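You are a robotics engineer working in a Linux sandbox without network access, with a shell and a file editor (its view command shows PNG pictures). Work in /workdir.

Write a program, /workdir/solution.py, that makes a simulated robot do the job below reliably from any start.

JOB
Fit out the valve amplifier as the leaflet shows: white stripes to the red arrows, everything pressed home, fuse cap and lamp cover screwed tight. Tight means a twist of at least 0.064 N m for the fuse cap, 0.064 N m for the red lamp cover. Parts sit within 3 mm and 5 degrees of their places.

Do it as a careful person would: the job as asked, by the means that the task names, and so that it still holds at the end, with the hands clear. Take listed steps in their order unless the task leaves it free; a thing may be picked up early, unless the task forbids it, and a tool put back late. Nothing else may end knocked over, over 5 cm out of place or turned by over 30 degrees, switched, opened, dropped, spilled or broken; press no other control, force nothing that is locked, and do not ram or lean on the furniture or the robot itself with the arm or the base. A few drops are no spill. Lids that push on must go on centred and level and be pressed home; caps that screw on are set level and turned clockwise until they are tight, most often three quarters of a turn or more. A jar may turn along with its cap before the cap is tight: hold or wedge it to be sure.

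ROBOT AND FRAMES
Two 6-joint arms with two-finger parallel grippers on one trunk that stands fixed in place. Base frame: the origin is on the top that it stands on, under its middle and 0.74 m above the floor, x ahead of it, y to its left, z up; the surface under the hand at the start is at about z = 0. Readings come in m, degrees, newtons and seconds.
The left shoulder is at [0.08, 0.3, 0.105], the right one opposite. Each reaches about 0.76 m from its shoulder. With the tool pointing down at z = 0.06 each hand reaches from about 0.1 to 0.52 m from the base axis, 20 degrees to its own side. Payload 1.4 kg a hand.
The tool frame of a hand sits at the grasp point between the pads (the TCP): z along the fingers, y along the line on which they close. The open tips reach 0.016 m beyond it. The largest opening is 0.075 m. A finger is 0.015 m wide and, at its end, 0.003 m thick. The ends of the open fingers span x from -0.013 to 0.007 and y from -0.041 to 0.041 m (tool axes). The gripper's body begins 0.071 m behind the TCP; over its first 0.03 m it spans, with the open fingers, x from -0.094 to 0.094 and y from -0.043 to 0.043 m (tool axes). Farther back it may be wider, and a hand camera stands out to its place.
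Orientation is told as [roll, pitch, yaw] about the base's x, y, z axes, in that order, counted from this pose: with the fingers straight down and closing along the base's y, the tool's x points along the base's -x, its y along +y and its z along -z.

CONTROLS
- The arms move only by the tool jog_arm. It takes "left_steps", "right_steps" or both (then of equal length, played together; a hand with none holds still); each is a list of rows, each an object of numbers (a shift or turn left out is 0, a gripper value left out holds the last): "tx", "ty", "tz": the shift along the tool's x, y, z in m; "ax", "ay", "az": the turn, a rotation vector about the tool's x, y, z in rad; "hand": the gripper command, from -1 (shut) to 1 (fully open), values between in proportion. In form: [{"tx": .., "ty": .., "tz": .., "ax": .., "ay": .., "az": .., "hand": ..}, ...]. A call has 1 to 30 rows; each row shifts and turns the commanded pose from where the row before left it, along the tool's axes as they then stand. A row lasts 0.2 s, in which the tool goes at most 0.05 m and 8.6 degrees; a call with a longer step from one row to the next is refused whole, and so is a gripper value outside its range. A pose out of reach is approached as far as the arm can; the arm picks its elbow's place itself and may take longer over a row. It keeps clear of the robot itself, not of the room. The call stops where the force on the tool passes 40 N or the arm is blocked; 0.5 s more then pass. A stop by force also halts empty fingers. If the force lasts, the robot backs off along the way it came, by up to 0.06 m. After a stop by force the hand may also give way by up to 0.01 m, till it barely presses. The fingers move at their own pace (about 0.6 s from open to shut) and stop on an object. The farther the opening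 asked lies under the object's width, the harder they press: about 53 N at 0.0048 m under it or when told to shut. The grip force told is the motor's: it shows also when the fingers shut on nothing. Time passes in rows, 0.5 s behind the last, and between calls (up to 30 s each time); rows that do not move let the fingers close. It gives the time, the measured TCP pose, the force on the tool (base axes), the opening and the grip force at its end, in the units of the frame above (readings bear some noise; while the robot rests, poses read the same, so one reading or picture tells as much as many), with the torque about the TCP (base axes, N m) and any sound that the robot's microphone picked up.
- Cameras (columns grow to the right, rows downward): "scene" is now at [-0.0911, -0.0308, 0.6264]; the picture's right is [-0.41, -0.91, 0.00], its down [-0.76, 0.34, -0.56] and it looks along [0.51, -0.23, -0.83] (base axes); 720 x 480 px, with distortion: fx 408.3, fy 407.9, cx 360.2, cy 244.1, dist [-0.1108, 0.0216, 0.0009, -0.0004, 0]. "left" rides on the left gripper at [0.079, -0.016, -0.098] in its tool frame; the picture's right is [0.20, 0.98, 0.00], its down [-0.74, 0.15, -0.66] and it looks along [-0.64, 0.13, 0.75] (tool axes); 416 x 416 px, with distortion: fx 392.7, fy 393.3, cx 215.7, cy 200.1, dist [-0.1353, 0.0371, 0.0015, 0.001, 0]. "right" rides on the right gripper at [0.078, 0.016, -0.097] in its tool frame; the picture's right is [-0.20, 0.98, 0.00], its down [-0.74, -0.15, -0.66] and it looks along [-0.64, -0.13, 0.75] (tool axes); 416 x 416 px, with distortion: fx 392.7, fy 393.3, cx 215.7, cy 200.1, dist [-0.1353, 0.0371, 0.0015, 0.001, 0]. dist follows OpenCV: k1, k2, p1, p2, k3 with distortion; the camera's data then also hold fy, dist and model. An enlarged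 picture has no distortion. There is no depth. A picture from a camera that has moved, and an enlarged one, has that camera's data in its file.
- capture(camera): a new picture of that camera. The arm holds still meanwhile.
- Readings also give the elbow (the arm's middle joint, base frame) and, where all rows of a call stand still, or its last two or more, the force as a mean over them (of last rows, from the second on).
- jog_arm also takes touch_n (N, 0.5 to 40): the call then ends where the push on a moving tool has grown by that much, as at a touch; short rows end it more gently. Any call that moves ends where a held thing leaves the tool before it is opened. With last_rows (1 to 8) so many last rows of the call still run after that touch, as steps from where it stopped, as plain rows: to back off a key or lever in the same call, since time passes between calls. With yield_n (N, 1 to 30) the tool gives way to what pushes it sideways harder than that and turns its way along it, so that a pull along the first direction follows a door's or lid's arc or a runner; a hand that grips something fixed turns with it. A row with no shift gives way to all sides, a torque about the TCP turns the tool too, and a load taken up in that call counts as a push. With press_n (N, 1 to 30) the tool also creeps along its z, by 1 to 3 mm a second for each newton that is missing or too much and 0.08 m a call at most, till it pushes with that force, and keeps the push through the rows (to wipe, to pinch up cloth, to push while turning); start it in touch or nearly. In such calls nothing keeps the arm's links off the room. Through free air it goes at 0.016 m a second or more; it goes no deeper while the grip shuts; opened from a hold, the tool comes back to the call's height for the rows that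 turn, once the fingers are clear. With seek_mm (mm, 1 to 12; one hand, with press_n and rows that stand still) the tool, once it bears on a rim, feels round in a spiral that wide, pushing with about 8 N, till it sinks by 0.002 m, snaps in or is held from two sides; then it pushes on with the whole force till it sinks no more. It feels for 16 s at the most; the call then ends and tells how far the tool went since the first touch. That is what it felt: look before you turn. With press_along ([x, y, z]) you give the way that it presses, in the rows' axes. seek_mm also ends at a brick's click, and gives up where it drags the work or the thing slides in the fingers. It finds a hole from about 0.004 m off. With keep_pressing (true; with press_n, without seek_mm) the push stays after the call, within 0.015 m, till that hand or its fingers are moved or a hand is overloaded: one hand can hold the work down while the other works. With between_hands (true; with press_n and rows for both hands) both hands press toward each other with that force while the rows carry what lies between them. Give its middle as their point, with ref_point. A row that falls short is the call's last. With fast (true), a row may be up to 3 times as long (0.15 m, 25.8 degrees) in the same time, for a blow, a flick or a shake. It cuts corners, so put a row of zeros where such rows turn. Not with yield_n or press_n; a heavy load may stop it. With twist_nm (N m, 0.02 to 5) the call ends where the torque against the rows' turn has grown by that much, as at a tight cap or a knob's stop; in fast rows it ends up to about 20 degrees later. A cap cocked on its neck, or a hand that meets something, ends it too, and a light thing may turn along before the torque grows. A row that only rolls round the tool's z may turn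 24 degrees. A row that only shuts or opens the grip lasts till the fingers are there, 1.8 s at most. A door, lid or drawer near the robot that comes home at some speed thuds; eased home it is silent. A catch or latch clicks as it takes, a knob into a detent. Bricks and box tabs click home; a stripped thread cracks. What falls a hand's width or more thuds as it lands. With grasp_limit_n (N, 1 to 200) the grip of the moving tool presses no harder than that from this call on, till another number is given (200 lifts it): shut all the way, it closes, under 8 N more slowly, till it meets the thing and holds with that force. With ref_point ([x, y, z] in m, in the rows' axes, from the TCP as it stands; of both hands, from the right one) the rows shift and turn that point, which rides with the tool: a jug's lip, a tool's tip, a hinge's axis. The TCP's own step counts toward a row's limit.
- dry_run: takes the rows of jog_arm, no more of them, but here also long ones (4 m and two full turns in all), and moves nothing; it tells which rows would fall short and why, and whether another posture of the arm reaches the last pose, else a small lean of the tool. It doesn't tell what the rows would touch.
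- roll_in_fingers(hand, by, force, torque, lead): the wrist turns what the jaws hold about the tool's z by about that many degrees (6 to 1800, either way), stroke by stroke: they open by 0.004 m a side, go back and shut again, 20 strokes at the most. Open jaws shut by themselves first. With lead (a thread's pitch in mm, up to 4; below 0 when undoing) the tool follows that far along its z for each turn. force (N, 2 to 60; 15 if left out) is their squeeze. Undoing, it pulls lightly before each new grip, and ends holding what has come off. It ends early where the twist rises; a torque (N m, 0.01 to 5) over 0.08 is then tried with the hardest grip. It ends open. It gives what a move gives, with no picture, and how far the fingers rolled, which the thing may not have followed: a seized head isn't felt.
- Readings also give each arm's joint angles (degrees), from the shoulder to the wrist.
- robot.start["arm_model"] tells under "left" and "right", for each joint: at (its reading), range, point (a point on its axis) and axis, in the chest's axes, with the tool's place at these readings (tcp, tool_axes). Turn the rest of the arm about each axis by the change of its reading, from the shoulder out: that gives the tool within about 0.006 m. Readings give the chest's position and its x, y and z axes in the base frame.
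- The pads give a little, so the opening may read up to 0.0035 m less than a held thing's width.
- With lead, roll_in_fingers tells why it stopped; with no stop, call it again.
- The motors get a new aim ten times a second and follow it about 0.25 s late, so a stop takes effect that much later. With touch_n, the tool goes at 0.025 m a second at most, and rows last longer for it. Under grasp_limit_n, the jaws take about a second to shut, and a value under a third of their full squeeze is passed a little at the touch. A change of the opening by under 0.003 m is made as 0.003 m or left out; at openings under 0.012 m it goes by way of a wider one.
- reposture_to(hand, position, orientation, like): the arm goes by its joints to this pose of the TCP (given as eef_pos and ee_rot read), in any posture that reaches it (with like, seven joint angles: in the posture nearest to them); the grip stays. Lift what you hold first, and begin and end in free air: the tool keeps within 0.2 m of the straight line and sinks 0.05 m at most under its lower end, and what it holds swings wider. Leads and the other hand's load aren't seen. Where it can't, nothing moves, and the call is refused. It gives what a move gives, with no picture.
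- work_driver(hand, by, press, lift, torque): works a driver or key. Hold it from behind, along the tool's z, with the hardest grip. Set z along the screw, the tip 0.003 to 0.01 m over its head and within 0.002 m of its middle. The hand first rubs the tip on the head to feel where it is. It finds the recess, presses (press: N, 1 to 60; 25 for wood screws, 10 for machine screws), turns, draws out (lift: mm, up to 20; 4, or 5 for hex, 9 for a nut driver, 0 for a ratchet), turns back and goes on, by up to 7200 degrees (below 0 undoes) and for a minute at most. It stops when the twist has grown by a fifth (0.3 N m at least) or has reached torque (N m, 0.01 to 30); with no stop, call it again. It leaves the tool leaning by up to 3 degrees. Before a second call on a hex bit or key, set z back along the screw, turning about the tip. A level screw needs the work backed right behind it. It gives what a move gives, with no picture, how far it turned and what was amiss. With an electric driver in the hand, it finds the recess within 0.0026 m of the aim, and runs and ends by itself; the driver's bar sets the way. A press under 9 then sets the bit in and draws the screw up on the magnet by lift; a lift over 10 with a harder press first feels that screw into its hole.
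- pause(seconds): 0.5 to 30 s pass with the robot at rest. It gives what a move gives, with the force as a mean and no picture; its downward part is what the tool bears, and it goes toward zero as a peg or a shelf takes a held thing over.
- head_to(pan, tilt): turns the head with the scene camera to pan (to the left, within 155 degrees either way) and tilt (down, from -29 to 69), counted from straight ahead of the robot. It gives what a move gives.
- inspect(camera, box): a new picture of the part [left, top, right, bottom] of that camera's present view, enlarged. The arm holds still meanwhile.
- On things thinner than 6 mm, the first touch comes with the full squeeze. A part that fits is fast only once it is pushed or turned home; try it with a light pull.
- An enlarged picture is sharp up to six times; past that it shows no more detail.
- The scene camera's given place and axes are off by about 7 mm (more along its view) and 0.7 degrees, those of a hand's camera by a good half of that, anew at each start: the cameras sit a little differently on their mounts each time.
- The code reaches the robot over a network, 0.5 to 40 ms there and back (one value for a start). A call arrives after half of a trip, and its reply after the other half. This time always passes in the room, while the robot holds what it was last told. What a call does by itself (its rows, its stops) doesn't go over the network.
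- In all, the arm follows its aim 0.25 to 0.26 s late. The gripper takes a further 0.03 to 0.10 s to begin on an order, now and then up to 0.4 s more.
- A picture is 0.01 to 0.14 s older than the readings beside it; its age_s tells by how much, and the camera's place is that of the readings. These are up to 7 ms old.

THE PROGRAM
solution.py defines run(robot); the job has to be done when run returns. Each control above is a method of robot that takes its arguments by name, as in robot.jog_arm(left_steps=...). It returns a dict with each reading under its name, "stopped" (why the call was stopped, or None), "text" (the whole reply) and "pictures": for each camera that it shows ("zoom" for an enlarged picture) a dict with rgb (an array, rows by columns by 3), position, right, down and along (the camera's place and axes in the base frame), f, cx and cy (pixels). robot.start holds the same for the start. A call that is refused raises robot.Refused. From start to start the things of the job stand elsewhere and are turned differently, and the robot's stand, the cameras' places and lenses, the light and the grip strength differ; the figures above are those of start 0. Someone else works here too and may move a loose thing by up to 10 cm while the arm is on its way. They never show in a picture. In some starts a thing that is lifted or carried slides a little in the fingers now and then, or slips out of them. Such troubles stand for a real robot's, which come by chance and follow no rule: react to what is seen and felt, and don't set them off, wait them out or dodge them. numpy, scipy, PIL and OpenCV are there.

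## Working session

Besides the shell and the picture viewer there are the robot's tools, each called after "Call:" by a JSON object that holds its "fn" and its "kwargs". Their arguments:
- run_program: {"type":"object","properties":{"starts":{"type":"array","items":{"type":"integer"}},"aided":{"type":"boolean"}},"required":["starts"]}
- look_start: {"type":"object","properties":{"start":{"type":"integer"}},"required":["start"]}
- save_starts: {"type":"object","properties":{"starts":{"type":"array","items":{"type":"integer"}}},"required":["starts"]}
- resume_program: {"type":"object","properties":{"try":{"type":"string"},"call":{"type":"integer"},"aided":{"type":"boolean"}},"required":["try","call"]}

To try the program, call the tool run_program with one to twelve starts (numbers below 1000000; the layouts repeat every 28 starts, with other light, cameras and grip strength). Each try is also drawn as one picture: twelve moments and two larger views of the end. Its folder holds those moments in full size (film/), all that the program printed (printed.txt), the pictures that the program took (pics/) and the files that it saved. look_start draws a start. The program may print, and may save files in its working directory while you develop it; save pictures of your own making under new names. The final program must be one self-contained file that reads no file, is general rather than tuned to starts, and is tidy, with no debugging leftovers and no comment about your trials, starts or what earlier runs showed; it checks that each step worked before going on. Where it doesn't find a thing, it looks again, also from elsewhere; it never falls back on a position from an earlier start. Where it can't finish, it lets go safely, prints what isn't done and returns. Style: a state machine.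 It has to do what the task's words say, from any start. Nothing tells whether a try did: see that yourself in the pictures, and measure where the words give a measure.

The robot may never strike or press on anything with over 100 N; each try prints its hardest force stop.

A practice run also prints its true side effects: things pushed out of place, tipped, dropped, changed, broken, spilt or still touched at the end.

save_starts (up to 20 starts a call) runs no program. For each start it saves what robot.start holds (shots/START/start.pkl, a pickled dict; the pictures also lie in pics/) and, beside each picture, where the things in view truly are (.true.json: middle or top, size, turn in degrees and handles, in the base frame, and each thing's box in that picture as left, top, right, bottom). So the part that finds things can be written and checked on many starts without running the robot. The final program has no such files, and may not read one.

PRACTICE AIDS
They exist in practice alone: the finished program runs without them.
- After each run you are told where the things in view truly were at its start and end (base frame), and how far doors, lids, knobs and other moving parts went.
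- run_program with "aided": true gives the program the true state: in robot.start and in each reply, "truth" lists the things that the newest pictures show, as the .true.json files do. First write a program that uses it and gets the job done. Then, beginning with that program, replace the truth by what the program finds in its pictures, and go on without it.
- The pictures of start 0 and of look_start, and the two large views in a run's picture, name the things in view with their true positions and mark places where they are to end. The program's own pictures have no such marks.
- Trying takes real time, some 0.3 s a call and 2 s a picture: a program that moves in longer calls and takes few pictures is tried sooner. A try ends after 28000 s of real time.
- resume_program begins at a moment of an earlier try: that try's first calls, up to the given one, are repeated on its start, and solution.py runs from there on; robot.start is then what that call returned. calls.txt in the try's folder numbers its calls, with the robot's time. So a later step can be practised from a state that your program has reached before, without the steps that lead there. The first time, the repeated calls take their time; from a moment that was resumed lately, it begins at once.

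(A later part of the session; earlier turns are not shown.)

```bash
cd /workdir; cat src/30* src/40*
```

```text
# ----------------------------------------------------------------------------
# The robot, moved in true (calibrated) poses
# ----------------------------------------------------------------------------

FULL_OPENING = 0.075
ROW_SECONDS = 0.2
JOINT_LAG = 0.3 * DEG
STIFFNESS = np.array([85.0, 85.0, 85.0, 12.0, 12.0, 12.0])
ROW_KEYS = ("tx", "ty", "tz", "ax", "ay", "az")


def straight_poses(start, end, count):
    """Evenly spaced poses after the start, up to the end."""
    step = step_between(start, end)
    shares = np.arange(1, count + 1)[:, None] / count
    return start @ pose(Rotation.from_rotvec(shares * step[3:]).as_matrix(), shares * step[:3])


class Rig:
    """The arms, the head and the cameras."""

    def __init__(self, robot):
        self.robot, self.reply = robot, robot.start
        self.calibration = Calibration(robot.start)
        self.commanded = {side: read_tool(robot.start, side) for side in SIDES}
        self.lenses = {name: Picture(name, data) for name, data in robot.start["pictures"].items()}
        self.aim = {side: FULL_OPENING for side in SIDES}
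        self.heard = ""

    def call(self, control, **arguments):
        try:
            reply = getattr(self.robot, control)(**arguments)
        except self.robot.Refused as refusal:
            raise Trouble(f"{control} was refused: {refusal}") from None
        self.heard += "".join(line for line in reply["text"].splitlines() if line.startswith("heard"))
        if "left_eef_pos" in reply:
            self.reply = reply
            for side in SIDES:
                self.calibration.arm_moved(side, self.read_joints(side))
        return reply

    def read_joints(self, side):
        joints = joints_for(side, read_tool(self.reply, side))
        told = np.array(self.reply[side + "_joint angles"])[[0, 1, 3, 4, 5, 6]] * DEG
        return joints if np.all(abs(joints - told) < 1 * DEG) else told

    def joints(self, side):
        return self.calibration.true_joints(side, self.read_joints(side))

    def tool(self, side):
        return tool_pose(side, self.joints(side))

    def width(self, side):
        return self.reply[side + "_width"]

    def force(self, side):
        return np.array(self.reply[side + "_contact_force"])

    # Looking

    def turn_head(self, point):
        offset = point - self.lenses["scene"].told[:3, 3]
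        tilt = np.arctan2(-offset[2], np.hypot(offset[0], offset[1]))
        self.call("head_to", pan=float(np.clip(heading(offset) / DEG, -150, 150)), tilt=float(np.clip(tilt / DEG, -25, 68)))
        self.calibration.head_moved()
        return self.look("scene")

    def look(self, camera):
        picture = Picture(camera, self.call("capture", camera=camera)["pictures"][camera])
        self.calibration.locate(picture)
        self.lenses[camera] = picture
        return picture

    def lens(self, camera):
        """The camera as it stands now, for telling where things will show."""
        lens = self.lenses[camera]
        view = Picture.__new__(Picture)
        view.__dict__.update(lens.__dict__)
        if camera != "scene":
            view.told = read_tool(self.reply, camera) @ self.calibration.nominal_mount[camera]
        self.calibration.locate(view)
        return view

    def look_closely(self, camera, points, border=0.01):
        """An enlarged picture of these points, or None if they are out of view."""
        lens, points = self.lens(camera), np.reshape(points, (-1, 3))
        pixels = lens.project(points)
        if pixels.min() < -2000 or not lens.holds(pixels.mean(0), 4):
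            return None
        half = (np.ptp(pixels, axis=0) / 2 + border / lens.scale_at(points.mean(0)))
        half = np.maximum(half, lens.size / 12)
        middle = (pixels.min(0) + pixels.max(0)) / 2
        low, high = np.maximum(middle - half, 0), np.minimum(middle + half, lens.size - 1)
        if np.all(high - low > 0.8 * lens.size):
            return self.look(camera)
        reply = self.call("inspect", camera=camera, box=[int(round(v)) for v in (*low, *high)])
        picture = Picture(camera, reply["pictures"]["zoom"])
        self.calibration.locate(picture)
        return picture

    # Moving

    def jog(self, side, joints, opening=None, **options):
        """Runs through true postures, one for each row. The fingers narrow in the first row or widen in the last."""
        joints = np.reshape(joints, (-1, 6))
        if np.isnan(joints).any():
            raise Trouble("a pose is out of reach")
        anchors = np.unique(np.r_[np.arange(0, len(joints), 5), len(joints) - 1])
        errors = np.array([joints[k] - self.calibration.read_joints(side, joints[k]) for k in anchors])
        errors = np.column_stack([np.interp(np.arange(len(joints)), anchors, column) for column in errors.T])
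        poses = tool_pose(side, np.clip(joints - errors, JOINT_LOW, JOINT_HIGH))
        steps = step_between(np.concatenate([self.commanded[side][None], poses[:-1]]), poses)
        rows = [dict(zip(ROW_KEYS, map(float, step))) for step in steps]
        if opening is not None:
            row = rows[0 if opening < self.aim[side] else -1]
            row["hand"] = self.grip_command(side, opening)
        for first in range(0, len(rows), 30):
            reply = self.call("jog_arm", **{side + "_steps": rows[first:first + 30]}, **options)
            if reply["stopped"] or "out of reach" in reply["text"]:
                self.relax(side)
                if "twist" in (reply["stopped"] or ""):
                    return reply
                raise Trouble(f"the {side} arm did not get through its move: {reply['stopped'] or 'out of reach'}")
        self.commanded[side] = poses[-1]
        return reply

    def relax(self, side):
        """Makes the pose in which the arm stands its commanded one."""
        self.call("reposture_to", hand=side, position=self.reply[side + "_eef_pos"], orientation=self.reply[side + "_ee_rot"])
        self.commanded[side] = read_tool(self.reply, side)

    def grip_command(self, side, opening):
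        self.aim[side] = float(np.clip(opening, 0, FULL_OPENING))
        return 2 * self.aim[side] / FULL_OPENING - 1

    def set_fingers(self, side, opening, squeeze=200.0):
        self.call("jog_arm", **{side + "_steps": [{"hand": self.grip_command(side, opening)}]}, grasp_limit_n=squeeze)

    def glide(self, side, target, speed=0.08, lead=0.0):
        """Moves the tool in a straight line; the lead is added to the joints to make up for their lag."""
        start = self.tool(side)
        step = step_between(start, target)
        count = int(np.ceil(max(np.linalg.norm(step[:3]) / (speed * ROW_SECONDS), np.linalg.norm(step[3:]) / (6 * DEG), 1)))
        return self.jog(side, joints_for(side, straight_poses(start, target, count)) + lead)

    def lead_toward(self, side, target):
        """By how much the joints have to be told past a pose to get there."""
        return JOINT_LAG * np.clip((joints_for(side, target) - self.joints(side)) / JOINT_LAG, -1, 1)

    def push(self, side, point, force):
        """Bends the soft arm so that a point of the tool pushes straight down; returns the reply."""
        joints = self.joints(side)
        leverage = slopes(lambda posture: apply(tool_pose(side, posture), point), joints)[1]
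        bend = leverage.T @ (-UP * force) / STIFFNESS
        told = self.calibration.true_joints(side, joints_for(side, self.commanded[side]))
        return self.jog(side, told + np.array([0.4, 0.75, 1, 1])[:, None] * (joints + bend - told))

    def ease(self, side):
        """Takes the push off the arm."""
        told = self.calibration.true_joints(side, joints_for(side, self.commanded[side]))
        self.jog(side, np.linspace(told, self.joints(side), 3)[1:])


class Descent:
    """Brings a point of the tool exactly over a place and lowers it from there.

    Friction leaves each joint short of its aim by a steady amount if it always comes from
    the same side, so each approach starts a little higher and learns from the one before.
    """

    def __init__(self, rig, side, point, target):
        self.rig, self.side, self.point, self.target = rig, side, point, target
        run_up = joints_for(side, shifted(target, 0.007 * UP)) - joints_for(side, target)
        self.run_up = np.copysign(np.maximum(abs(run_up), 0.7 * DEG), run_up)
        self.lead = -JOINT_LAG * np.sign(self.run_up)

    def miss(self):
        return apply(self.rig.tool(self.side), self.point) - apply(self.target, self.point)

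    def hover_at(self, target, tolerance):
        self.target, goal = target, joints_for(self.side, target)
        for _ in range(4):
            self.rig.jog(self.side, [goal + self.run_up] * 2 + [goal + share * self.run_up + self.lead for share in (0.4, 0)])
            self.lead = np.clip(self.lead + goal - self.rig.joints(self.side), -4 * JOINT_LAG, 4 * JOINT_LAG)
            if np.linalg.norm(self.miss()[:2]) < tolerance:
                return

    def sink(self, depth, speed=0.02):
        """Goes down by so much; returns how far the point has stayed above that."""
        start, self.target = self.target, shifted(self.target, -depth * UP)
        poses = straight_poses(start, self.target, int(np.ceil(max(abs(depth) / (speed * ROW_SECONDS), 1))))
        self.rig.jog(self.side, joints_for(self.side, poses) + self.lead)
        return self.miss()[2]

# ----------------------------------------------------------------------------
# Obstacles, the arm's own shape, and routes between postures
# ----------------------------------------------------------------------------

FAR, FLOOR_GIVE = 0.06, 0.002
TIP_Z, FINGER_EDGE_X = 0.016, 0.007


@dataclass
class Solid:
    """A box, or a cylinder round its z, given by the pose of its middle and its half sizes."""

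    frame: np.ndarray
    half: np.ndarray
    is_round: bool = False

    def distance(self, points):
        local = abs((points - self.frame[:3, 3]) @ self.frame[:3, :3])
        if self.is_round:
            beyond = np.stack([np.hypot(local[..., 0], local[..., 1]), local[..., 2]], -1) - self.half[1:]
        else:
            beyond = local - self.half
        return np.linalg.norm(np.maximum(beyond, 0), axis=-1) + np.minimum(beyond.max(-1), 0)

    def corners(self):
        if self.is_round:
            outline = [(np.cos(a), np.sin(a), z) for a in np.arange(16) * np.pi / 8 for z in (-1, 1)]
        else:
            outline = list(itertools.product((-1, 1), repeat=3))
        return apply(self.frame, outline * self.half)


def box(frame, low, high):
    return Solid(frame @ pose(place=np.add(low, high) / 2), np.subtract(high, low) / 2)


def cylinder(frame, radius, bottom, top, centre=(0.0, 0.0)):
    return Solid(frame @ pose(place=(*centre, (bottom + top) / 2)), np.array([radius, radius, (top - bottom) / 2]), True)


def rod(start, end, radius):
    return cylinder(along_axis(np.subtract(end, start), start), radius, 0, np.linalg.norm(np.subtract(end, start)))


def gaps(solids, centres, radii, floor=True):
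    """The least distance, up to FAR, between the solids and each set of spheres."""
    flat, radii = centres.reshape(-1, 3), np.broadcast_to(radii, centres.shape[:-1]).ravel()
    least = np.minimum(flat[:, 2] - radii + FLOOR_GIVE, FAR) if floor else np.full(len(flat), FAR)
    x, y, z = np.ascontiguousarray(flat.T)
    low, high, reach = flat.min(0, initial=np.inf), flat.max(0, initial=-np.inf), radii + FAR
    for solid in solids:
        middle, extent = solid.frame[:3, 3], abs(solid.frame[:3, :3]) @ solid.half
        if np.all((middle + extent + 2 * FAR > low) & (middle - extent - 2 * FAR < high)):
            near = np.flatnonzero((abs(x - middle[0]) < extent[0] + reach) & (abs(y - middle[1]) < extent[1] + reach)
                                  & (abs(z - middle[2]) < extent[2] + reach))
            least[near] = np.minimum(least[near], solid.distance(flat[near]) - radii[near])
    return least.reshape(centres.shape[:-1]).min(-1)


def finger_back(z):
    """How far the finger's slanted edge reaches along the tool's x."""
    return np.interp(z, (-0.058, -0.04, TIP_Z), (-0.095, -0.058, -0.007))


def finger_thickness(z):
    return np.interp(z, (-0.058, -0.02, TIP_Z), (0.028, 0.012, 0.003))


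def hand_spheres(side, opening):
    """Spheres (x, y, z, radius) that fill the hand, in the tool's frame."""
    spheres = []
    for z in (0.0145, 0.008, 0.0, -0.01, -0.022, -0.036, -0.052):
        thickness = finger_thickness(z)
        radius = min(thickness / 2, 0.006)
        for x in np.linspace(FINGER_EDGE_X - radius, finger_back(z) + radius, 2 if z > 0 else 3 if z > -0.03 else 4):
            for out in {radius, thickness - radius}:
                spheres += [(x, sign * (opening / 2 + out), z, radius) for sign in (-1, 1)]
    spheres += [(x, y, -0.076, 0.016) for x in (-0.084, -0.059, -0.034, -0.009) for y in (-0.031, 0, 0.031)]
    spheres += [(-0.044, 0, z, 0.032) for z in (-0.11, -0.145)] + [(-0.085, 0, -0.102, 0.018)]
    spheres += [(x, -0.016 * SIDES[side] * (x + 0.02) / 0.1, -0.122, 0.01) for x in (0.0, 0.025, 0.05)]
    return np.array(spheres + [(0.085, -0.016 * SIDES[side], -0.109, 0.022)])


LINK_SPHERES = [np.array(spheres) for spheres in (
    [(0, 0, 0.18, 0.048), (0, 0, UPPER_ARM, 0.06)],
    [(0.03, 0, 0.05, 0.058)] + [(x, 0, 0.06, 0.042) for x in (0.09, 0.15, 0.2)],
    [(0, 0, 0, 0.045), (0.05, 0, -0.02, 0.04), (0.06, 0, -0.065, 0.045), (0, 0, -WRIST_DROP, 0.036)])]


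def arm_spheres(side, joints, on_tool):
    """Centres and radii of the spheres of the arm's links and of those that ride on the tool."""
    frames = link_frames(side, np.reshape(joints, (-1, 6)))
    sets = LINK_SPHERES + [on_tool]
    centres = [apply(frame, spheres[..., :3]) for frame, spheres in zip(frames[:3] + frames[-1:], sets)]
    return np.concatenate(centres, -2), np.concatenate([spheres[..., 3].ravel()[:spheres.shape[-2]] for spheres in sets])


def own_arm_gaps(side, joints):
    """How near the hand and its camera come to the upper arm."""
    upper, *_, tool = link_frames(side, np.reshape(joints, (-1, 6)))
    local = apply(inverse(upper) @ tool, [(0.085, 0, -0.109), (0, 0, -0.076), (-0.085, 0, -0.076), (0, 0, 0)])
    local[..., 2] -= np.clip(local[..., 2], 0, UPPER_ARM)
    return np.linalg.norm(local, axis=-1).min(-1) - 0.075


def arm_solids(side, joints):
    """The arm and its hand, without the fingers."""
    upper, fore, wrist, _, tool = link_frames(side, joints)
    lens = (0.085, -0.016 * SIDES[side], -0.109)
    return [rod(upper[:3, 3], fore[:3, 3], 0.045), rod(apply(fore, (-0.06, 0, 0.03)), apply(fore, (0.07, 0, 0.03)), 0.065),
            rod(apply(fore, (0, 0, 0.06)), wrist[:3, 3], 0.045), box(wrist, (-0.045, -0.045, -0.11), (0.105, 0.045, 0.045)),
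            box(tool, (-0.1, -0.047, -0.095), (0.008, 0.047, -0.058)), cylinder(tool, 0.033, -0.17, -0.09, (-0.044, 0)),
            rod(apply(tool, (-0.02, 0, -0.122)), apply(tool, lens), 0.009), box(tool @ pose(place=lens), [-0.02] * 3, [0.02] * 3)]


def finger_corners(tool, opening):
    """The corner points of each of the two fingers."""
    corners = np.array([(x, opening / 2 + out, z) for z in (TIP_Z, -0.04, -0.058)
                        for x, out in ((FINGER_EDGE_X, 0), (FINGER_EDGE_X, finger_thickness(z)), (finger_back(z), 0))])
    return [apply(tool, corners * (1, sign, 1)) for sign in (-1, 1)]


class Screens:
    """Convex bodies, given by their corners, that hide what is behind them."""

    def __init__(self, bodies):
        self.planes = [np.unique(ConvexHull(corners).equations.round(7), axis=0) for corners in bodies]
        self.middles = np.reshape([corners.mean(0) for corners in bodies], (-1, 3))
        self.radii = np.array([np.linalg.norm(corners - corners.mean(0), axis=1).max() for corners in bodies])

    def hide(self, eye, points):
        rays = np.reshape(points, (-1, 3)) - eye
        hidden = np.zeros(len(rays), bool)
        if len(rays):
            way, distances = unit(rays.mean(0)), np.linalg.norm(self.middles - eye, axis=1)
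            apart = np.arccos(np.clip(unit(self.middles - eye) @ way, -1, 1)) - np.arcsin(np.minimum(self.radii / distances, 1))
            for index in np.flatnonzero((apart < np.arccos(min((unit(rays) @ way).min(), 1))) | (distances < self.radii)):
                planes = self.planes[index]
                start, slope = planes[:, :3] @ eye + planes[:, 3], rays @ planes[:, :3].T
                if start.max() > 0 and not np.any((start > 0) & (start + slope.min(0) > 0)):
                    reach = -start / np.where(abs(slope) < 1e-12, 1e-12, slope)
                    hidden |= np.where(slope < 0, reach, 0).max(1) < np.where(slope >= 0, reach, 1).min(1).clip(max=0.995)
        return hidden.reshape(np.shape(points)[:-1])


def trunk_solids():
    solids = [cylinder(pose(), 0.056, -0.1, 0.03), rod((0, 0, 0), (-0.01, 0, 0.2), 0.035), rod((0, 0, 0.15), (-0.1, 0, 0.57), 0.035)]
    for root in (pose(place=arm_root(side) * (1, 1, 0)) for side in SIDES):
        solids += [cylinder(root, 0.047, 0, 0.14), box(root, (-0.039, -0.104, -0.1), (0.039, 0.104, 0.002))]
    return solids


def sweep(start, end):
    """The size of a joint move, roughly in rows at the plain pace."""
    return np.max(abs(end - start) / (np.array([6, 6, 6.5, 8, 8, 8]) * DEG), axis=-1)


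class Router:
    """Finds routes for one arm, with what rides on its tool, among solids."""

    ROOM = 0.022

    def __init__(self, side, solids, on_tool):
        self.side, self.solids, self.on_tool = side, solids, on_tool

    def gaps(self, joints):
        own = np.minimum(wrist_room(joints), own_arm_gaps(self.side, joints))
        return np.minimum(gaps(self.solids, *arm_spheres(self.side, joints, self.on_tool)), own)

    def ways_out(self, joints):
        """Postures above this one and nearer to the shoulder."""
        tool = tool_pose(self.side, joints)
        inward = unit((arm_root(self.side) - tool[:3, 3]) * (1, 1, 0))
        shifts = [UP * up + inward * back for up, back in ((0.03, 0), (0.07, 0), (0.12, 0), (0.07, 0.04), (0.13, 0.06), (0.19, 0.1))]
        found = joints_for(self.side, np.array([shifted(tool, shift) for shift in shifts + [-0.06 * tool[:3, 2]]]))
        raised = [joints - np.array([0, bend, 0, 0, 0, 0]) * DEG for bend in (8, 18, 32)]
        folded = [np.r_[joints[0], np.array([-20, 100, 60, 90]) * DEG, joints[5]]]
        found = np.concatenate([found[~np.isnan(found).any(1)], raised, folded])
        return np.clip(found, JOINT_LOW, JOINT_HIGH)

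    def route(self, start, goal):
        """Postures from the start to the goal, joined by free straight joint moves."""
        ends = np.array([start, goal])
        end_gaps, end_places = self.gaps(ends) - 0.0015, tool_pose(self.side, ends)[:, :3, 3]

        def is_free(first, second):
            joints = np.linspace(first, second, 2 + int(4 * sweep(first, second)))
            away = np.linalg.norm(tool_pose(self.side, joints)[:, None, :3, 3] - end_places, axis=-1)
            return np.all(self.gaps(joints) >= np.minimum(self.ROOM, (end_gaps + 0.2 * np.maximum(away - 0.02, 0)).min(1)))

        if is_free(start, goal):
            return ends
        nodes = np.concatenate([ends, self.ways_out(start), self.ways_out(goal)])
        chance = np.random.default_rng(0)
        blocked = np.zeros((2, 2), bool)
        for _ in range(4):
            blocked = np.pad(blocked, (0, len(nodes) - len(blocked)))
            lengths, checked = sweep(nodes[:, None], nodes) + 1, set()
            for _ in range(120):
                length, before = dijkstra(np.where(blocked, 0, lengths), indices=0, return_predecessors=True)
                if np.isinf(length[1]):
                    break
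                chain = [1]
                while chain[-1]:
                    chain.append(before[chain[-1]])
                for edge in zip(chain, chain[1:]):
                    if edge not in checked and not is_free(*nodes[list(edge)]):
                        blocked[edge] = blocked[edge[::-1]] = True
                        break
                    checked.add(edge)
                else:
                    return nodes[chain[::-1]]
            more = np.clip(nodes[chance.integers(len(nodes), size=60)] + chance.normal(0, 14 * DEG, (60, 6)), JOINT_LOW, JOINT_HIGH)
            nodes = np.concatenate([nodes, more[np.argsort(-self.gaps(more), kind="stable")[:12]]])
        raise Trouble("no free route")

    def rows(self, route):
        """A posture for each row: quick in open space, slow near things, round corners and at both ends."""
        rows = []
        for first, second in zip(route, route[1:]):
            joints = np.linspace(first, second, 3 + int(4 * sweep(first, second)))
            tools = tool_pose(self.side, joints)
            steps = step_between(tools[:-1], tools[1:])
            pace = np.interp(minimum_filter1d(self.gaps(joints), 5)[1:], (0.005, 0.025, FAR), (0.45, 1.0, 2.0))
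            times = np.maximum(np.linalg.norm(steps[:, :3], axis=1) / 0.047, np.linalg.norm(steps[:, 3:], axis=1) / (9 * DEG))
            done = np.cumsum(times) - times / 2
            pace = np.minimum(pace, np.sqrt(0.25 + 1.2 * np.minimum(done, times.sum() - done)))
            clock = np.r_[0, np.cumsum(np.maximum(times / pace, 1e-6))]
            ticks = np.linspace(0, clock[-1], 1 + int(np.ceil(clock[-1])))[1:]
            rows += list(first + np.interp(ticks, clock, np.linspace(0, 1, len(clock)))[:, None] * (second - first))
        return np.array(rows)
```

```bash
cd /workdir; cat src/50* src/65*
```

```text
# ----------------------------------------------------------------------------
# The parts and the bench
# ----------------------------------------------------------------------------

@dataclass(eq=False)
class Kind:
    """A sort of part, round about its z, with the foot at z = 0. The tables are in mm.

    body:     (height, radius) along its outside
    look:     (height, radius, colour) along the surface that shows, each colour for the stretch up to there
    mark:     colour and height of the patch by which it is spotted
    holds:    the heights at which it can be pinched
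    stripe:   the heights between which its white stripe lies
    """

    name: str
    count: int
    body: list
    look: list
    mark: tuple
    holds: tuple
    stripe: tuple = None

    def __post_init__(self):
        self.heights, self.radii = np.array(self.body).T * MM
        self.length, self.radius = self.heights[-1], self.radii.max()

    def radius_at(self, height):
        return np.interp(height, self.heights, self.radii)


def valve(name, count, colour, base_top, glass, plates, holds):
    """A valve: pins, a striped base, and clear glass with grey plates and a silvered dome inside."""
    low, high, radius = plates
    top = glass[-1][0]
    look = [(2, 0, None), (2, 9.8, None), (14, 9.8, "grey" if colour == "black" else None), (14, 14, colour), (base_top, 14, colour),
            (base_top, 5, None), (low, 5, None), (low, radius, "grey"), (high, radius, "grey"), (high, 5, "grey"), (top - 9, 5, None),
            (top - 9, 10, None), (top - 4, 8, "grey"), (top - 2, 0, "grey"), (base_top, 14, None)]
    look += [(height, width - 0.4, "glass") for height, width in glass]
    return Kind(name, count, [(0, 10), (13.9, 10), (14, 14.2), (base_top, 14.2)] + glass, look, (colour, 24), holds,
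                (17, base_top - 2))


TALL = valve("tall valve", 2, "black", 33, [(37, 16), (90, 16), (97, 12), (100, 5)], (43, 81, 10.5), (52, 66, 80))
RECTIFIER = valve("rectifier valve", 1, "red", 36, [(78, 19), (96, 13), (106, 12.5), (112, 5)], (47, 92, 9.5), (26, 76, 103))
SHORT = valve("short valve", 3, "brown", 33, [(35, 13.6), (67, 13.6), (73, 10), (76, 4)], (43, 58, 9.5), (25, 46, 58))
CAPACITOR = Kind("blue capacitor", 2, [(0, 10), (13.9, 10), (14, 14.2), (27.9, 14.2), (28, 17), (80, 17), (82, 15)],
                 [(2, 0, None), (2, 9.8, None), (14, 9.8, None), (14, 14.2, "black"), (28, 14.2, "black"), (28, 16, "blue"),
                  (29, 17, "blue"), (80, 17, "blue"), (82, 15, "blue"), (82, 13.5, "blue"), (82, 0, "metal")], ("blue", 55),
                 (42, 56, 70), (16, 26))
SHIELD = Kind("valve shield", 3, [(0, 17.5), (68, 17.2), (70, 15.5)],
              [(68, 0, None), (68, 16.3, "grey"), (0, 16.5, "inside"), (0, 17.5, "steel"), (68, 17.2, "steel"), (70, 15.5, "steel"),
               (70, 7.5, "steel"), (70, 0, "inside")], ("pale", 35), (22, 40, 56))
KNOB = Kind("cream knob", 4, [(0, 11.5), (2.9, 11.5), (3, 9.6), (17, 8.3)],
            [(9, 0, None), (9, 3, None), (0, 3, None), (0, 11.5, "cream"), (3, 11.5, "cream"), (3, 9.6, "cream"),
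             (16, 8.4, "cream"), (17, 7.6, "cream"), (17, 0, "cream")], ("cream", 10), (10,))
COVER = Kind("red lamp cover", 1, [(0, 10), (10, 10), (14, 8.3), (19, 7.8), (23, 5.3), (25, 1)],
             [(20, 0, None), (20, 7, "dark"), (0, 7, "dark"), (0, 9.8, "red"), (10, 9.6, "red"), (14, 8.2, "red"),
              (19, 7.7, "red"), (22, 6.2, "red"), (24, 3.8, "red"), (25, 0, "red")], ("red", 12), (7,))
CAP = Kind("fuse cap", 1, [(0, 10), (18, 10)],
           [(15, 0, None), (15, 7, "black"), (0, 7, "black"), (0, 9.7, "black"), (16, 9.5, "black"), (18, 8, "black"), (18, 0, "black")],
           ("black", 9), (10,))
BULB = Kind("pilot bulb", 1, [(0, 4.3), (12, 4.3), (22, 4.6), (26, 2)],
            [(0, 0, None), (0, 4.3, "brass"), (12, 4.3, "brass"), (14, 4.6, "cream"), (22, 4.6, "cream"), (24.8, 3.2, "cream"),
             (26, 0, "cream")], ("cream", 20), (19,))
FUSE = Kind("white fuse", 1, [(0, 3), (32, 3)],
            [(0, 0, None), (0, 3.1, "grey"), (6, 3.1, "grey"), (6, 2.9, None), (26, 2.9, "pale"), (26, 3.1, None), (32, 3.1, "grey"),
             (32, 0, "grey")], ("pale", 22), (27,))
KINDS = [CAPACITOR, SHORT, RECTIFIER, COVER, KNOB, SHIELD, BULB, TALL, CAP, FUSE]

FUSE_IN_STAND = Kind("fuse in its stand", 1, [(0, 9), (12, 9), (12.1, 3), (32, 3)],
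                     [(0, 9, None), (12, 9, "dark"), (12, 4, "dark"), (12, 2.9, None), (26, 2.9, "pale"), (26, 3.1, None),
                      (32, 3.1, "grey"), (32, 0, "grey")], None, ())
FUSE_POST = Kind("fuse holder", 1, [(0, 9.5), (24, 6.6)],
                 [(0, 9.5, None), (17.5, 9.5, "black"), (17.5, 6.6, "black"), (23, 6.6, None), (24, 6.2, "steel"), (24, 3.5, "steel"),
                  (24, 0, "black")], None, ())
LAMP_POST = Kind("lamp holder", 1, [(0, 9.5), (12, 6.5)],
                 [(0, 9.5, None), (6, 9.5, "steel"), (6, 6.5, "steel"), (12, 6.5, "steel"), (12, 0, "steel")], None, ())

STRIPE_ANGLES = np.arange(180) * 2 * DEG


def resting_frame(foot, axis):
    """A frame for a part that has just been found: the raised stripe of a lying valve is mostly to one side."""
    return along_axis(axis, foot, (-1, 0, 0) if abs(axis[2]) > 0.8 else np.cross(UP, axis))


@dataclass(eq=False)
class Part:
    """A part; the x of its frame points to where its stripe is or most likely is."""

    kind: Kind
    frame: np.ndarray
    quality: float = 0.0
    fitted: bool = False
    oriented: bool = False
    safe: bool = False
    setbacks: int = 0
    stripe_seen: bool = False
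    no_stripe: np.ndarray = field(default_factory=lambda: np.zeros(len(STRIPE_ANGLES), bool))

    def point(self, height):
        return self.frame[:3, 3] + np.multiply.outer(height, self.frame[:3, 2])

    @property
    def middle(self):
        return self.point(self.kind.length / 2)

    @property
    def stands(self):
        return abs(self.frame[2, 2]) > 0.8

    def move_to(self, foot, axis):
        """Takes a new pose and keeps the spin, unless the part is turned end for end."""
        if axis @ self.frame[:3, 2] > 0:
            self.frame = along_axis(axis, foot, self.frame[:3, 0])
        else:
            self.frame, self.stripe_seen, self.no_stripe = resting_frame(foot, axis), False, np.zeros_like(self.no_stripe)

    @property
    def sure(self):
        return self.quality > (0.3 if self.kind in (TALL, RECTIFIER, SHORT) else 0.42)

    @property
    def in_rack(self):
        return bool(self.kind.stripe) and self.stands and abs(self.frame[2, 3] - RACK_FOOT) < 0.006

    @property
    def in_stand(self):
        return self.kind is FUSE and self.stands and abs(self.frame[2, 3] - TRAY_TOP) < 0.003

    def corners(self):
        return np.concatenate([solid.corners() for solid in self.solids()])

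    def solids(self):
        kind = self.kind
        if kind.stripe:
            return [cylinder(self.frame, 0.0142, 0.002, 0.04), cylinder(self.frame, kind.radius, 0.028, kind.length)]
        return [cylinder(self.frame, kind.radius, 0, kind.length)]

    def spheres(self):
        """Spheres (x, y, z, radius) that fill the part, in its own frame."""
        kind, spheres = self.kind, []
        ball = min(kind.radius / 2, 0.006)
        for height in np.linspace(ball, kind.length - ball, 2 + int(kind.length / 0.022)):
            out = max(kind.radius_at(height) - ball, 0)
            spheres += [(out * x, out * y, height, ball) for x, y, _ in circle(6)]
        return np.array(spheres)


FUSE_HOLDER, LAMP_HOLDER = (-0.0635, -0.086), (-0.0635, -0.148)
RACK_HALF, RACK_TOP, RACK_FOOT = (0.124, 0.062), 0.022, 0.008
RACK_HOLES = [(x, y) for x in (-0.093, -0.031, 0.031, 0.093) for y in (-0.031, 0.031)]
TRAY_HALF, TRAY_TOP = (0.124, 0.07), 0.008
FUSE_STANDS, STAND_TOP = [(-0.092, 0.04), (-0.092, -0.006)], 0.02
LEAFLET_LEAN, LEAFLET_HEIGHT, LEAFLET_HALF = 30 * DEG, 0.305, 0.21
MAT = (-0.405, -0.5), (0.375, 0.55)


def on_mat(chassis, points, border=0.0):
    flat = apply(inverse(chassis), points)[..., :2]
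    return np.all((flat > np.add(MAT[0], border)) & (flat < np.subtract(MAT[1], border)), -1)


class Bench:
    """The chassis, what stands round it, and the parts that are known."""

    def __init__(self, chassis):
        self.chassis, self.parts = chassis, []
        self.rack, self.tray = chassis @ flat_pose(0.02, 0.288, 0), chassis @ flat_pose(0.02, -0.3, 0)
        self.leaflet = chassis @ flat_pose(0.18, -0.002, 0)

    def move_chassis(self, chassis):
        """Takes a better pose of the chassis, and with it of what is so far only known by it."""
        change, self.chassis = chassis @ inverse(self.chassis), chassis
        self.rack, self.tray, self.leaflet = change @ self.rack, change @ self.tray, change @ self.leaflet

    def fixtures(self):
        """What both hides things and stands in the way."""
        chassis = self.chassis
        sheet = self.leaflet @ pose(axis_turn(1, LEAFLET_LEAN))
        return trunk_solids() + [
            box(chassis, (-0.091, -0.192, -0.1), (0.099, 0.188, DECK_Z)),
            box(chassis, (0.042, -0.181, 0), (0.087, -0.093, 0.124)), box(chassis, (0.042, 0.131, 0), (0.091, 0.184, 0.105)),
            cylinder(chassis, 0.0095, 0, 0.073, FUSE_HOLDER), cylinder(chassis, 0.0066, 0, 0.08, FUSE_HOLDER),
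            cylinder(chassis, 0.0095, 0, 0.0615, LAMP_HOLDER), cylinder(chassis, 0.0066, 0, 0.068, LAMP_HOLDER),
            box(self.rack, (-RACK_HALF[0], -RACK_HALF[1], -0.1), (*RACK_HALF, RACK_TOP)),
            box(self.tray, (-TRAY_HALF[0], -TRAY_HALF[1], -0.1), (*TRAY_HALF, TRAY_TOP)),
            box(sheet, (0, -LEAFLET_HALF, 0), (0.004, LEAFLET_HALF, LEAFLET_HEIGHT)),
            cylinder(chassis, 0.095, -0.1, 0.03, (0.095, 0.505))]

    def obstacles(self, without=()):
        chassis = self.chassis
        room = [box(chassis, (-1, MAT[0][1] - 0.2, 0), (1, MAT[0][1] - 0.005, 1.5)), box(chassis, (MAT[1][0], -1, 0), (0.6, 1.5, 1.5)),
                box(self.leaflet, (0.06, -LEAFLET_HALF, 0), (0.2, LEAFLET_HALF, 0.1)),
                box(chassis, (0.1, 0.68, 0), (0.4, 1.2, 0.28)), cylinder(chassis, 0.06, 0, 0.075, (0.095, 0.505))]
        room += [cylinder(chassis, 0.003, 0, 0.069, shaft) for shaft in SHAFTS]
        room += [cylinder(self.tray, 0.009, 0, STAND_TOP, stand) for stand in FUSE_STANDS]
        return self.fixtures() + room + [solid for part in self.parts if part not in without for solid in part.solids()]

    def missing(self, kind):
        return kind.count - sum(part.kind is kind and part.sure for part in self.parts)

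    def loose(self, kind=None):
        return [part for part in self.parts if not part.fitted and kind in (None, part.kind)]

    def ground(self, sight, pixels):
        """Where the rays of these pixels meet the rack, the tray or the mat."""
        places = sight.picture.on_level(pixels, 0.001)
        for frame, half, top in ((self.tray, TRAY_HALF, TRAY_TOP), (self.rack, RACK_HALF, RACK_TOP)):
            above = sight.picture.on_level(pixels, top + 0.001)
            inside = [np.all(abs(apply(inverse(frame), points)[:, :2]) < np.add(half, 0.002), 1) for points in (above, places)]
            places = np.where(np.any(inside, 0)[:, None], above, places)
        return places

    def ground_cells(self):
        """Points just above all the open ground."""
        cells = apply(self.chassis, level_grid(*np.transpose(MAT), 0.008, 0.015).reshape(-1, 3))
        cells[:, 2] += np.where(self.on_rack(cells), RACK_TOP, TRAY_TOP * (self.off_tray(cells) == 0))
        return cells[(gaps(self.fixtures(), cells[:, None], 0.005, floor=False) > 0) & (self.chance_of_parts(cells) > 0)]

    def chance_of_parts(self, points):
        """How likely a part is to be at these places: within an arm's reach, and hardly behind the leaflet."""
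        reach = np.min([np.linalg.norm(points - arm_root(side), axis=1) for side in SIDES], 0)
        x, y, _ = apply(inverse(self.leaflet), points).T
        chance = (reach < 0.72) * on_mat(self.chassis, points, 0.015) * np.interp(points[:, 0], (0.03, 0.12), (0.0, 1.0))
        return chance * np.where((x > 0) & (abs(y) < LEAFLET_HALF), 0.1, 1.0)

    def off_tray(self, points):
        """How far points lie beside the tray."""
        return np.linalg.norm(np.maximum(abs(apply(inverse(self.tray), points)[..., :2]) - TRAY_HALF, 0), axis=-1)

    def on_rack(self, points):
        return np.all(abs(apply(inverse(self.rack), points)[..., :2]) < RACK_HALF, -1)

    def hole_near(self, point):
        """The bottom of the rack's nearest hole."""
        holes = apply(self.rack, np.insert(RACK_HOLES, 2, RACK_FOOT, axis=1))
        return holes[np.argmin(np.linalg.norm(holes - point, axis=1))]

    def stood(self, kind, place, upright=True):
        """The foot and axis of a part that stands at that place."""
        if self.on_rack(place):
            ground = RACK_FOOT if kind.stripe else RACK_TOP
        else:
            ground = TRAY_TOP if self.off_tray(place) == 0 else 0.0
        return np.array([*place[:2], ground if upright else ground + kind.length]), UP if upright else -UP

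    def laid(self, kind, middles, headings):
        """Feet and axes of a part that has come to lie at these places, on the mat, the tray or both."""
        level = np.stack([np.cos(headings), np.sin(headings), 0 * headings], -1)
        along = np.union1d(kind.heights, np.linspace(0, kind.length, 9)) - kind.length / 2
        radii = kind.radius_at(along + kind.length / 2)
        beside = self.off_tray(middles[..., None, :] + along[:, None] * level[..., None, :])
        least = np.maximum(radii, np.where(beside < radii, TRAY_TOP + np.sqrt(np.maximum(radii ** 2 - beside ** 2, 0)), 0))
        rises = np.arange(-12, 12.1, 1.0) * DEG
        middle_z = (least[..., None, :] - rises[:, None] * along).max(-1)
        rise = rises[np.argmin(middle_z + 1e-4 * abs(rises), -1)]
        axes = unit(level + rise[..., None] * UP)
        return middles * (1, 1, 0) + middle_z.min(-1)[..., None] * UP - axes * kind.length / 2, axes


@dataclass(eq=False)
class Seat:
    """A place on the chassis, in the leaflet's step.

    A part's foot meets it at the rim, finds its way in from as far off as the play, and is home at the level,
    under that push (N). The camera sees both best when the foot is as high as the view over the rim.
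    """

    step: int
    kind: Kind
    place: tuple
    level: float
    rim: float
    play: float
    push: float
    view: float = 0.012
    holder: Kind = None
    done: bool = False
    setbacks: int = 0

    @property
    def lift(self):
        return self.rim - self.level + self.view

    def frame(self, chassis):
        return chassis @ flat_pose(*self.place, np.pi, self.level)


def leaflet_seats():
    sockets = [(2, TALL, BACK_SOCKETS[0]), (2, TALL, BACK_SOCKETS[1]), (2, RECTIFIER, BACK_SOCKETS[2])]
    sockets += [(3, CAPACITOR, place) for place in FRONT_SOCKETS[3:]] + [(4, SHORT, place) for place in FRONT_SOCKETS[:3]]
    seats = [Seat(step, kind, place, 0.045, SOCKET_Z, 0.002, 24) for step, kind, place in sockets]
    seats += [Seat(5, SHIELD, place, 0.057, 0.045 + SHORT.length, 0.002, 20) for place in FRONT_SOCKETS[:3]]
    seats += [Seat(6, FUSE, FUSE_HOLDER, 0.058, 0.0795, 0.0005, 5, 0.018, FUSE_POST),
              Seat(6, BULB, LAMP_HOLDER, 0.057, 0.0675, 0.0007, 5, 0.022, LAMP_POST),
              Seat(7, CAP, FUSE_HOLDER, 0.078, 0.09, 0.0007, 4, 0.018, FUSE_POST),
              Seat(7, COVER, LAMP_HOLDER, 0.066, 0.083, 0.0007, 4, 0.018, LAMP_POST)]
    return seats + [Seat(8, KNOB, place, 0.059, 0.0685, 0.001, 20) for place in SHAFTS]


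# ----------------------------------------------------------------------------
# Measuring a part exactly by its edges
# ----------------------------------------------------------------------------

@dataclass
class Contour:
    """What shows as edges: rims, and the sides of opaque and of clear stretches. All are (height, radius) in mm."""

    opaque: list
    rims: list
    clear: tuple = ()

    def edges(self, eye, spacing):
        """Points on the edges that show from a place in the part's frame, and the ways in which the edges run."""
        eye, points, runs = eye / MM, [], []
        for line in (*self.opaque, *self.clear):
            for (z0, r0), (z1, r1) in zip(line, line[1:]):
                slope = (r1 - r0) / (z1 - z0)
                cosine = (r0 + slope * (eye[2] - z0)) / np.hypot(*eye[:2])
                count = round((z1 - z0) * np.hypot(*unit(eye - z0 * UP)[:2]) / spacing / (1 + (line in self.clear)))
                for angle in heading(eye) + np.array([1, -1]) * np.arccos(cosine) if abs(cosine) < 1 else ():
                    out, rise = np.array([np.cos(angle), np.sin(angle), 0]), (np.arange(count)[:, None] + 0.5) / max(count, 1) * (z1 - z0)
                    points.append((r0 + slope * rise) * out + (z0 + rise) * UP)
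                    runs.append(np.tile(unit(slope * out + UP), (count, 1)))
        for z, radius in self.rims:
            ring = circle(int(5 * radius / spacing))
            points.append(radius * ring + z * UP)
            runs.append(np.cross(UP, ring))
        points, runs = np.concatenate(points), np.concatenate(runs)
        rays, shows = eye - points, np.ones(len(points), bool)
        nearest = -np.sum(points[:, :2] * rays[:, :2], 1) / np.sum(rays[:, :2] ** 2, 1)
        for heights, radii in map(np.transpose, self.opaque):
            levels = np.clip(heights, heights[0] + 0.01, heights[-1] - 0.01)
            shares = np.column_stack([nearest, (levels - points[:, 2:]) / (rays[:, 2:] + 1e-9)])
            x, y, z = np.moveaxis(points[:, None] + shares[..., None] * rays[:, None], -1, 0)
            shows &= ~np.any((shares > 0) & (np.hypot(x, y) < np.interp(z, heights, radii, 0, 0) - 0.1), 1)
        return points[shows] * MM, runs[shows]


def valve_contour(base_top, micas, getter, glass):
    discs = [[(z - 0.3, 10.6), (z + 0.3, 10.6)] for z in micas]
    return Contour([[(14, 13.6), (14.6, 14.1), (base_top, 14.1)], *discs, getter],
                   [(14, 13.6), (14.6, 14.1), (base_top, 14.1), getter[0]] + [(z, 10.6) for z in micas], [glass])


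CONTOURS = {
    TALL: valve_contour(33, (44, 81), [(93, 11.5), (96.5, 8), (98, 3)], [(33, 13), (38, 16), (88, 16), (94, 14), (98, 9), (100, 3)]),
    RECTIFIER: valve_contour(37, (48, 92), [(103, 10.8), (108, 8.5)], [(37, 13), (44, 14), (77, 18.5), (88, 16), (95, 12.7), (104, 12), (110, 8)]),
    SHORT: valve_contour(33, (44, 57.5), [(69, 10), (72.5, 7), (74, 3)], [(33, 12.5), (37, 13.6), (66, 13.6), (71, 11.7), (74.5, 7.5), (76, 3)]),
    CAPACITOR: Contour([[(14, 13.6), (14.6, 14.1), (28, 14.1)], [(28, 15.8), (29.2, 16.8), (80, 16.8), (82, 15)]],
                       [(14, 13.6), (14.6, 14.1), (28, 15.8), (29.2, 16.8), (82, 15), (82, 13.5)]),
    SHIELD: Contour([[(0, 17.5), (7, 17.5), (9, 17), (68, 17), (70, 15.5)]], [(0, 17.5), (0, 16.4), (68, 17), (70, 15.5), (70, 7.5)]),
    KNOB: Contour([[(0, 11.5), (2, 11.5)], [(2, 10), (15.5, 8.8), (17, 7.8)]], [(0, 11.5), (2, 11.5), (17, 7.8)]),
    COVER: Contour([[(0, 9.8), (12, 9.5), (13, 8.5), (20, 8), (23.5, 5.8), (25, 2.5)]], [(0, 9.8), (0, 7)]),
    CAP: Contour([[(0, 9.8), (16, 9.6), (18, 8.3)]], [(0, 9.8), (0, 7), (18, 8.3)]),
    BULB: Contour([[(0, 4.4), (13, 4.4), (22, 4.5), (26, 2.8)]], [(0, 4.4), (13, 4.4), (26, 2.8)]),
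    FUSE: Contour([[(0, 2.9), (32, 2.9)]], [(0, 2.9), (6, 2.9), (26, 2.9), (32, 2.9)]),
    FUSE_IN_STAND: Contour([[(0, 9), (12, 9)], [(12, 2.9), (32, 2.9)]], [(0, 9), (12, 9), (26, 2.9), (32, 2.9)]),
    FUSE_POST: Contour([[(0, 9.5), (17.5, 9.5)], [(17.5, 6.6), (23.4, 6.6), (24, 6)]], [(17.5, 9.5), (17.5, 6.6), (23.4, 6.6), (23.4, 3.3)]),
    LAMP_POST: Contour([[(0, 9.5), (6, 9.5)], [(6, 6.5), (12, 6.5)]], [(5.5, 9.5), (12, 6.5), (12, 5.2)]),
}


def edges_across(sight, pixels, normals, reach):
    """For each pixel, how far off along its normal the strongest edges lie, and how clear they are."""
    steps, along = np.arange(-int(reach) - 3, int(reach) + 4), normals[:, ::-1] * (1, -1)
    lines = np.mean([sample(sight.rgb, pixels[:, None] + steps[:, None] * normals[:, None] + side * along[:, None]) for side in (-1.2, 0, 1.2)], 0)
    slope = np.linalg.norm(lines[:, 2:] - lines[:, :-2], axis=-1)
    before, here, after = slope[:, :-2], slope[:, 1:-1], slope[:, 2:]
    clear = np.where((here > before) & (here >= after), np.tanh((here / np.sqrt(lines[:, 2:-2].mean(-1) + 10)) ** 2 / 3), 0)
    places = steps[2:-2] + 0.5 * (before - after) / np.minimum(before - 2 * here + after, -1e-6)
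    best = np.argsort(-clear * np.exp(-0.5 * (steps[2:-2] / reach) ** 2), axis=1)[:, :6]
    return np.take_along_axis(places, best, 1), np.take_along_axis(clear, best, 1)


def fit_edges(sight, kind, frame, pivot, moves):
    """Fits a part to the edges in a picture; returns its frame and the share of its edges that are met.

    The moves are shifts and turns about the pivot by which it may well be off.
    """
    picture, total, scale = sight.picture, np.zeros(len(moves)), sight.picture.scale_at(pivot)
    fine, chance = max(0.00015 / scale, 0.6), np.random.default_rng(0)

    def moved(offsets):
        return pose(place=pivot) @ from_step(offsets @ moves) @ pose(place=-pivot) @ frame

    for doubt in (1.0, 0.15):
        now = moved(total)
        local, runs = CONTOURS[kind].edges(apply(inverse(now), sight.eye), max(kind.radius / MM / 14, 0.4))
        points = apply(now, local)
        shows = sight.sees(points)
        if shows.sum() < 20:
            return frame, 0.0
        points, runs = points[shows], runs[shows] @ now[:3, :3].T
        pixels = picture.project(points)
        normals = unit(picture.project(points + 1e-4 * runs) - pixels)[:, ::-1] * (1, -1)
        shifts = moves[:, None, :3] + np.cross(moves[:, None, 3:], points - pivot)
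        effects = np.sum((picture.project(points + 0.01 * shifts) - pixels) * normals, -1) / 0.01
        spread = doubt * np.percentile(np.linalg.norm(effects, axis=0), 80)
        places, clear = edges_across(sight, pixels, normals, 2.5 * spread + 3 * fine)
        offsets = doubt * chance.normal(size=(int(50 * doubt), len(moves))) * np.linspace(0, 1.5, int(50 * doubt))[:, None]
        for width in np.geomspace(max(0.4 * spread, 1.5 * fine), fine, 10):
            votes = clear * np.exp(-0.5 * ((places - (offsets @ effects)[..., None]) / width) ** 2)
            weights = votes / (votes.sum(-1, keepdims=True) + 0.2) * 25 / len(points) / width ** 2
            normal = np.einsum("mn,in,jn->mij", weights.sum(-1), effects, effects) + np.eye(len(moves))
            offsets = np.linalg.solve(normal, ((weights * places).sum(-1) @ effects.T - total)[..., None])[..., 0]
        met = votes.max(-1).mean(1)
        best = np.argmax(met - 0.005 * np.sum((offsets + total) ** 2, 1))
        total = total + offsets[best]
    return moved(total), float(met[best])


def resting_moves(reach):
    """How a part that rests on known ground may be off."""
    return np.diag([reach, reach, 0.0015, 1 * DEG, 1 * DEG, 15 * reach])
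```

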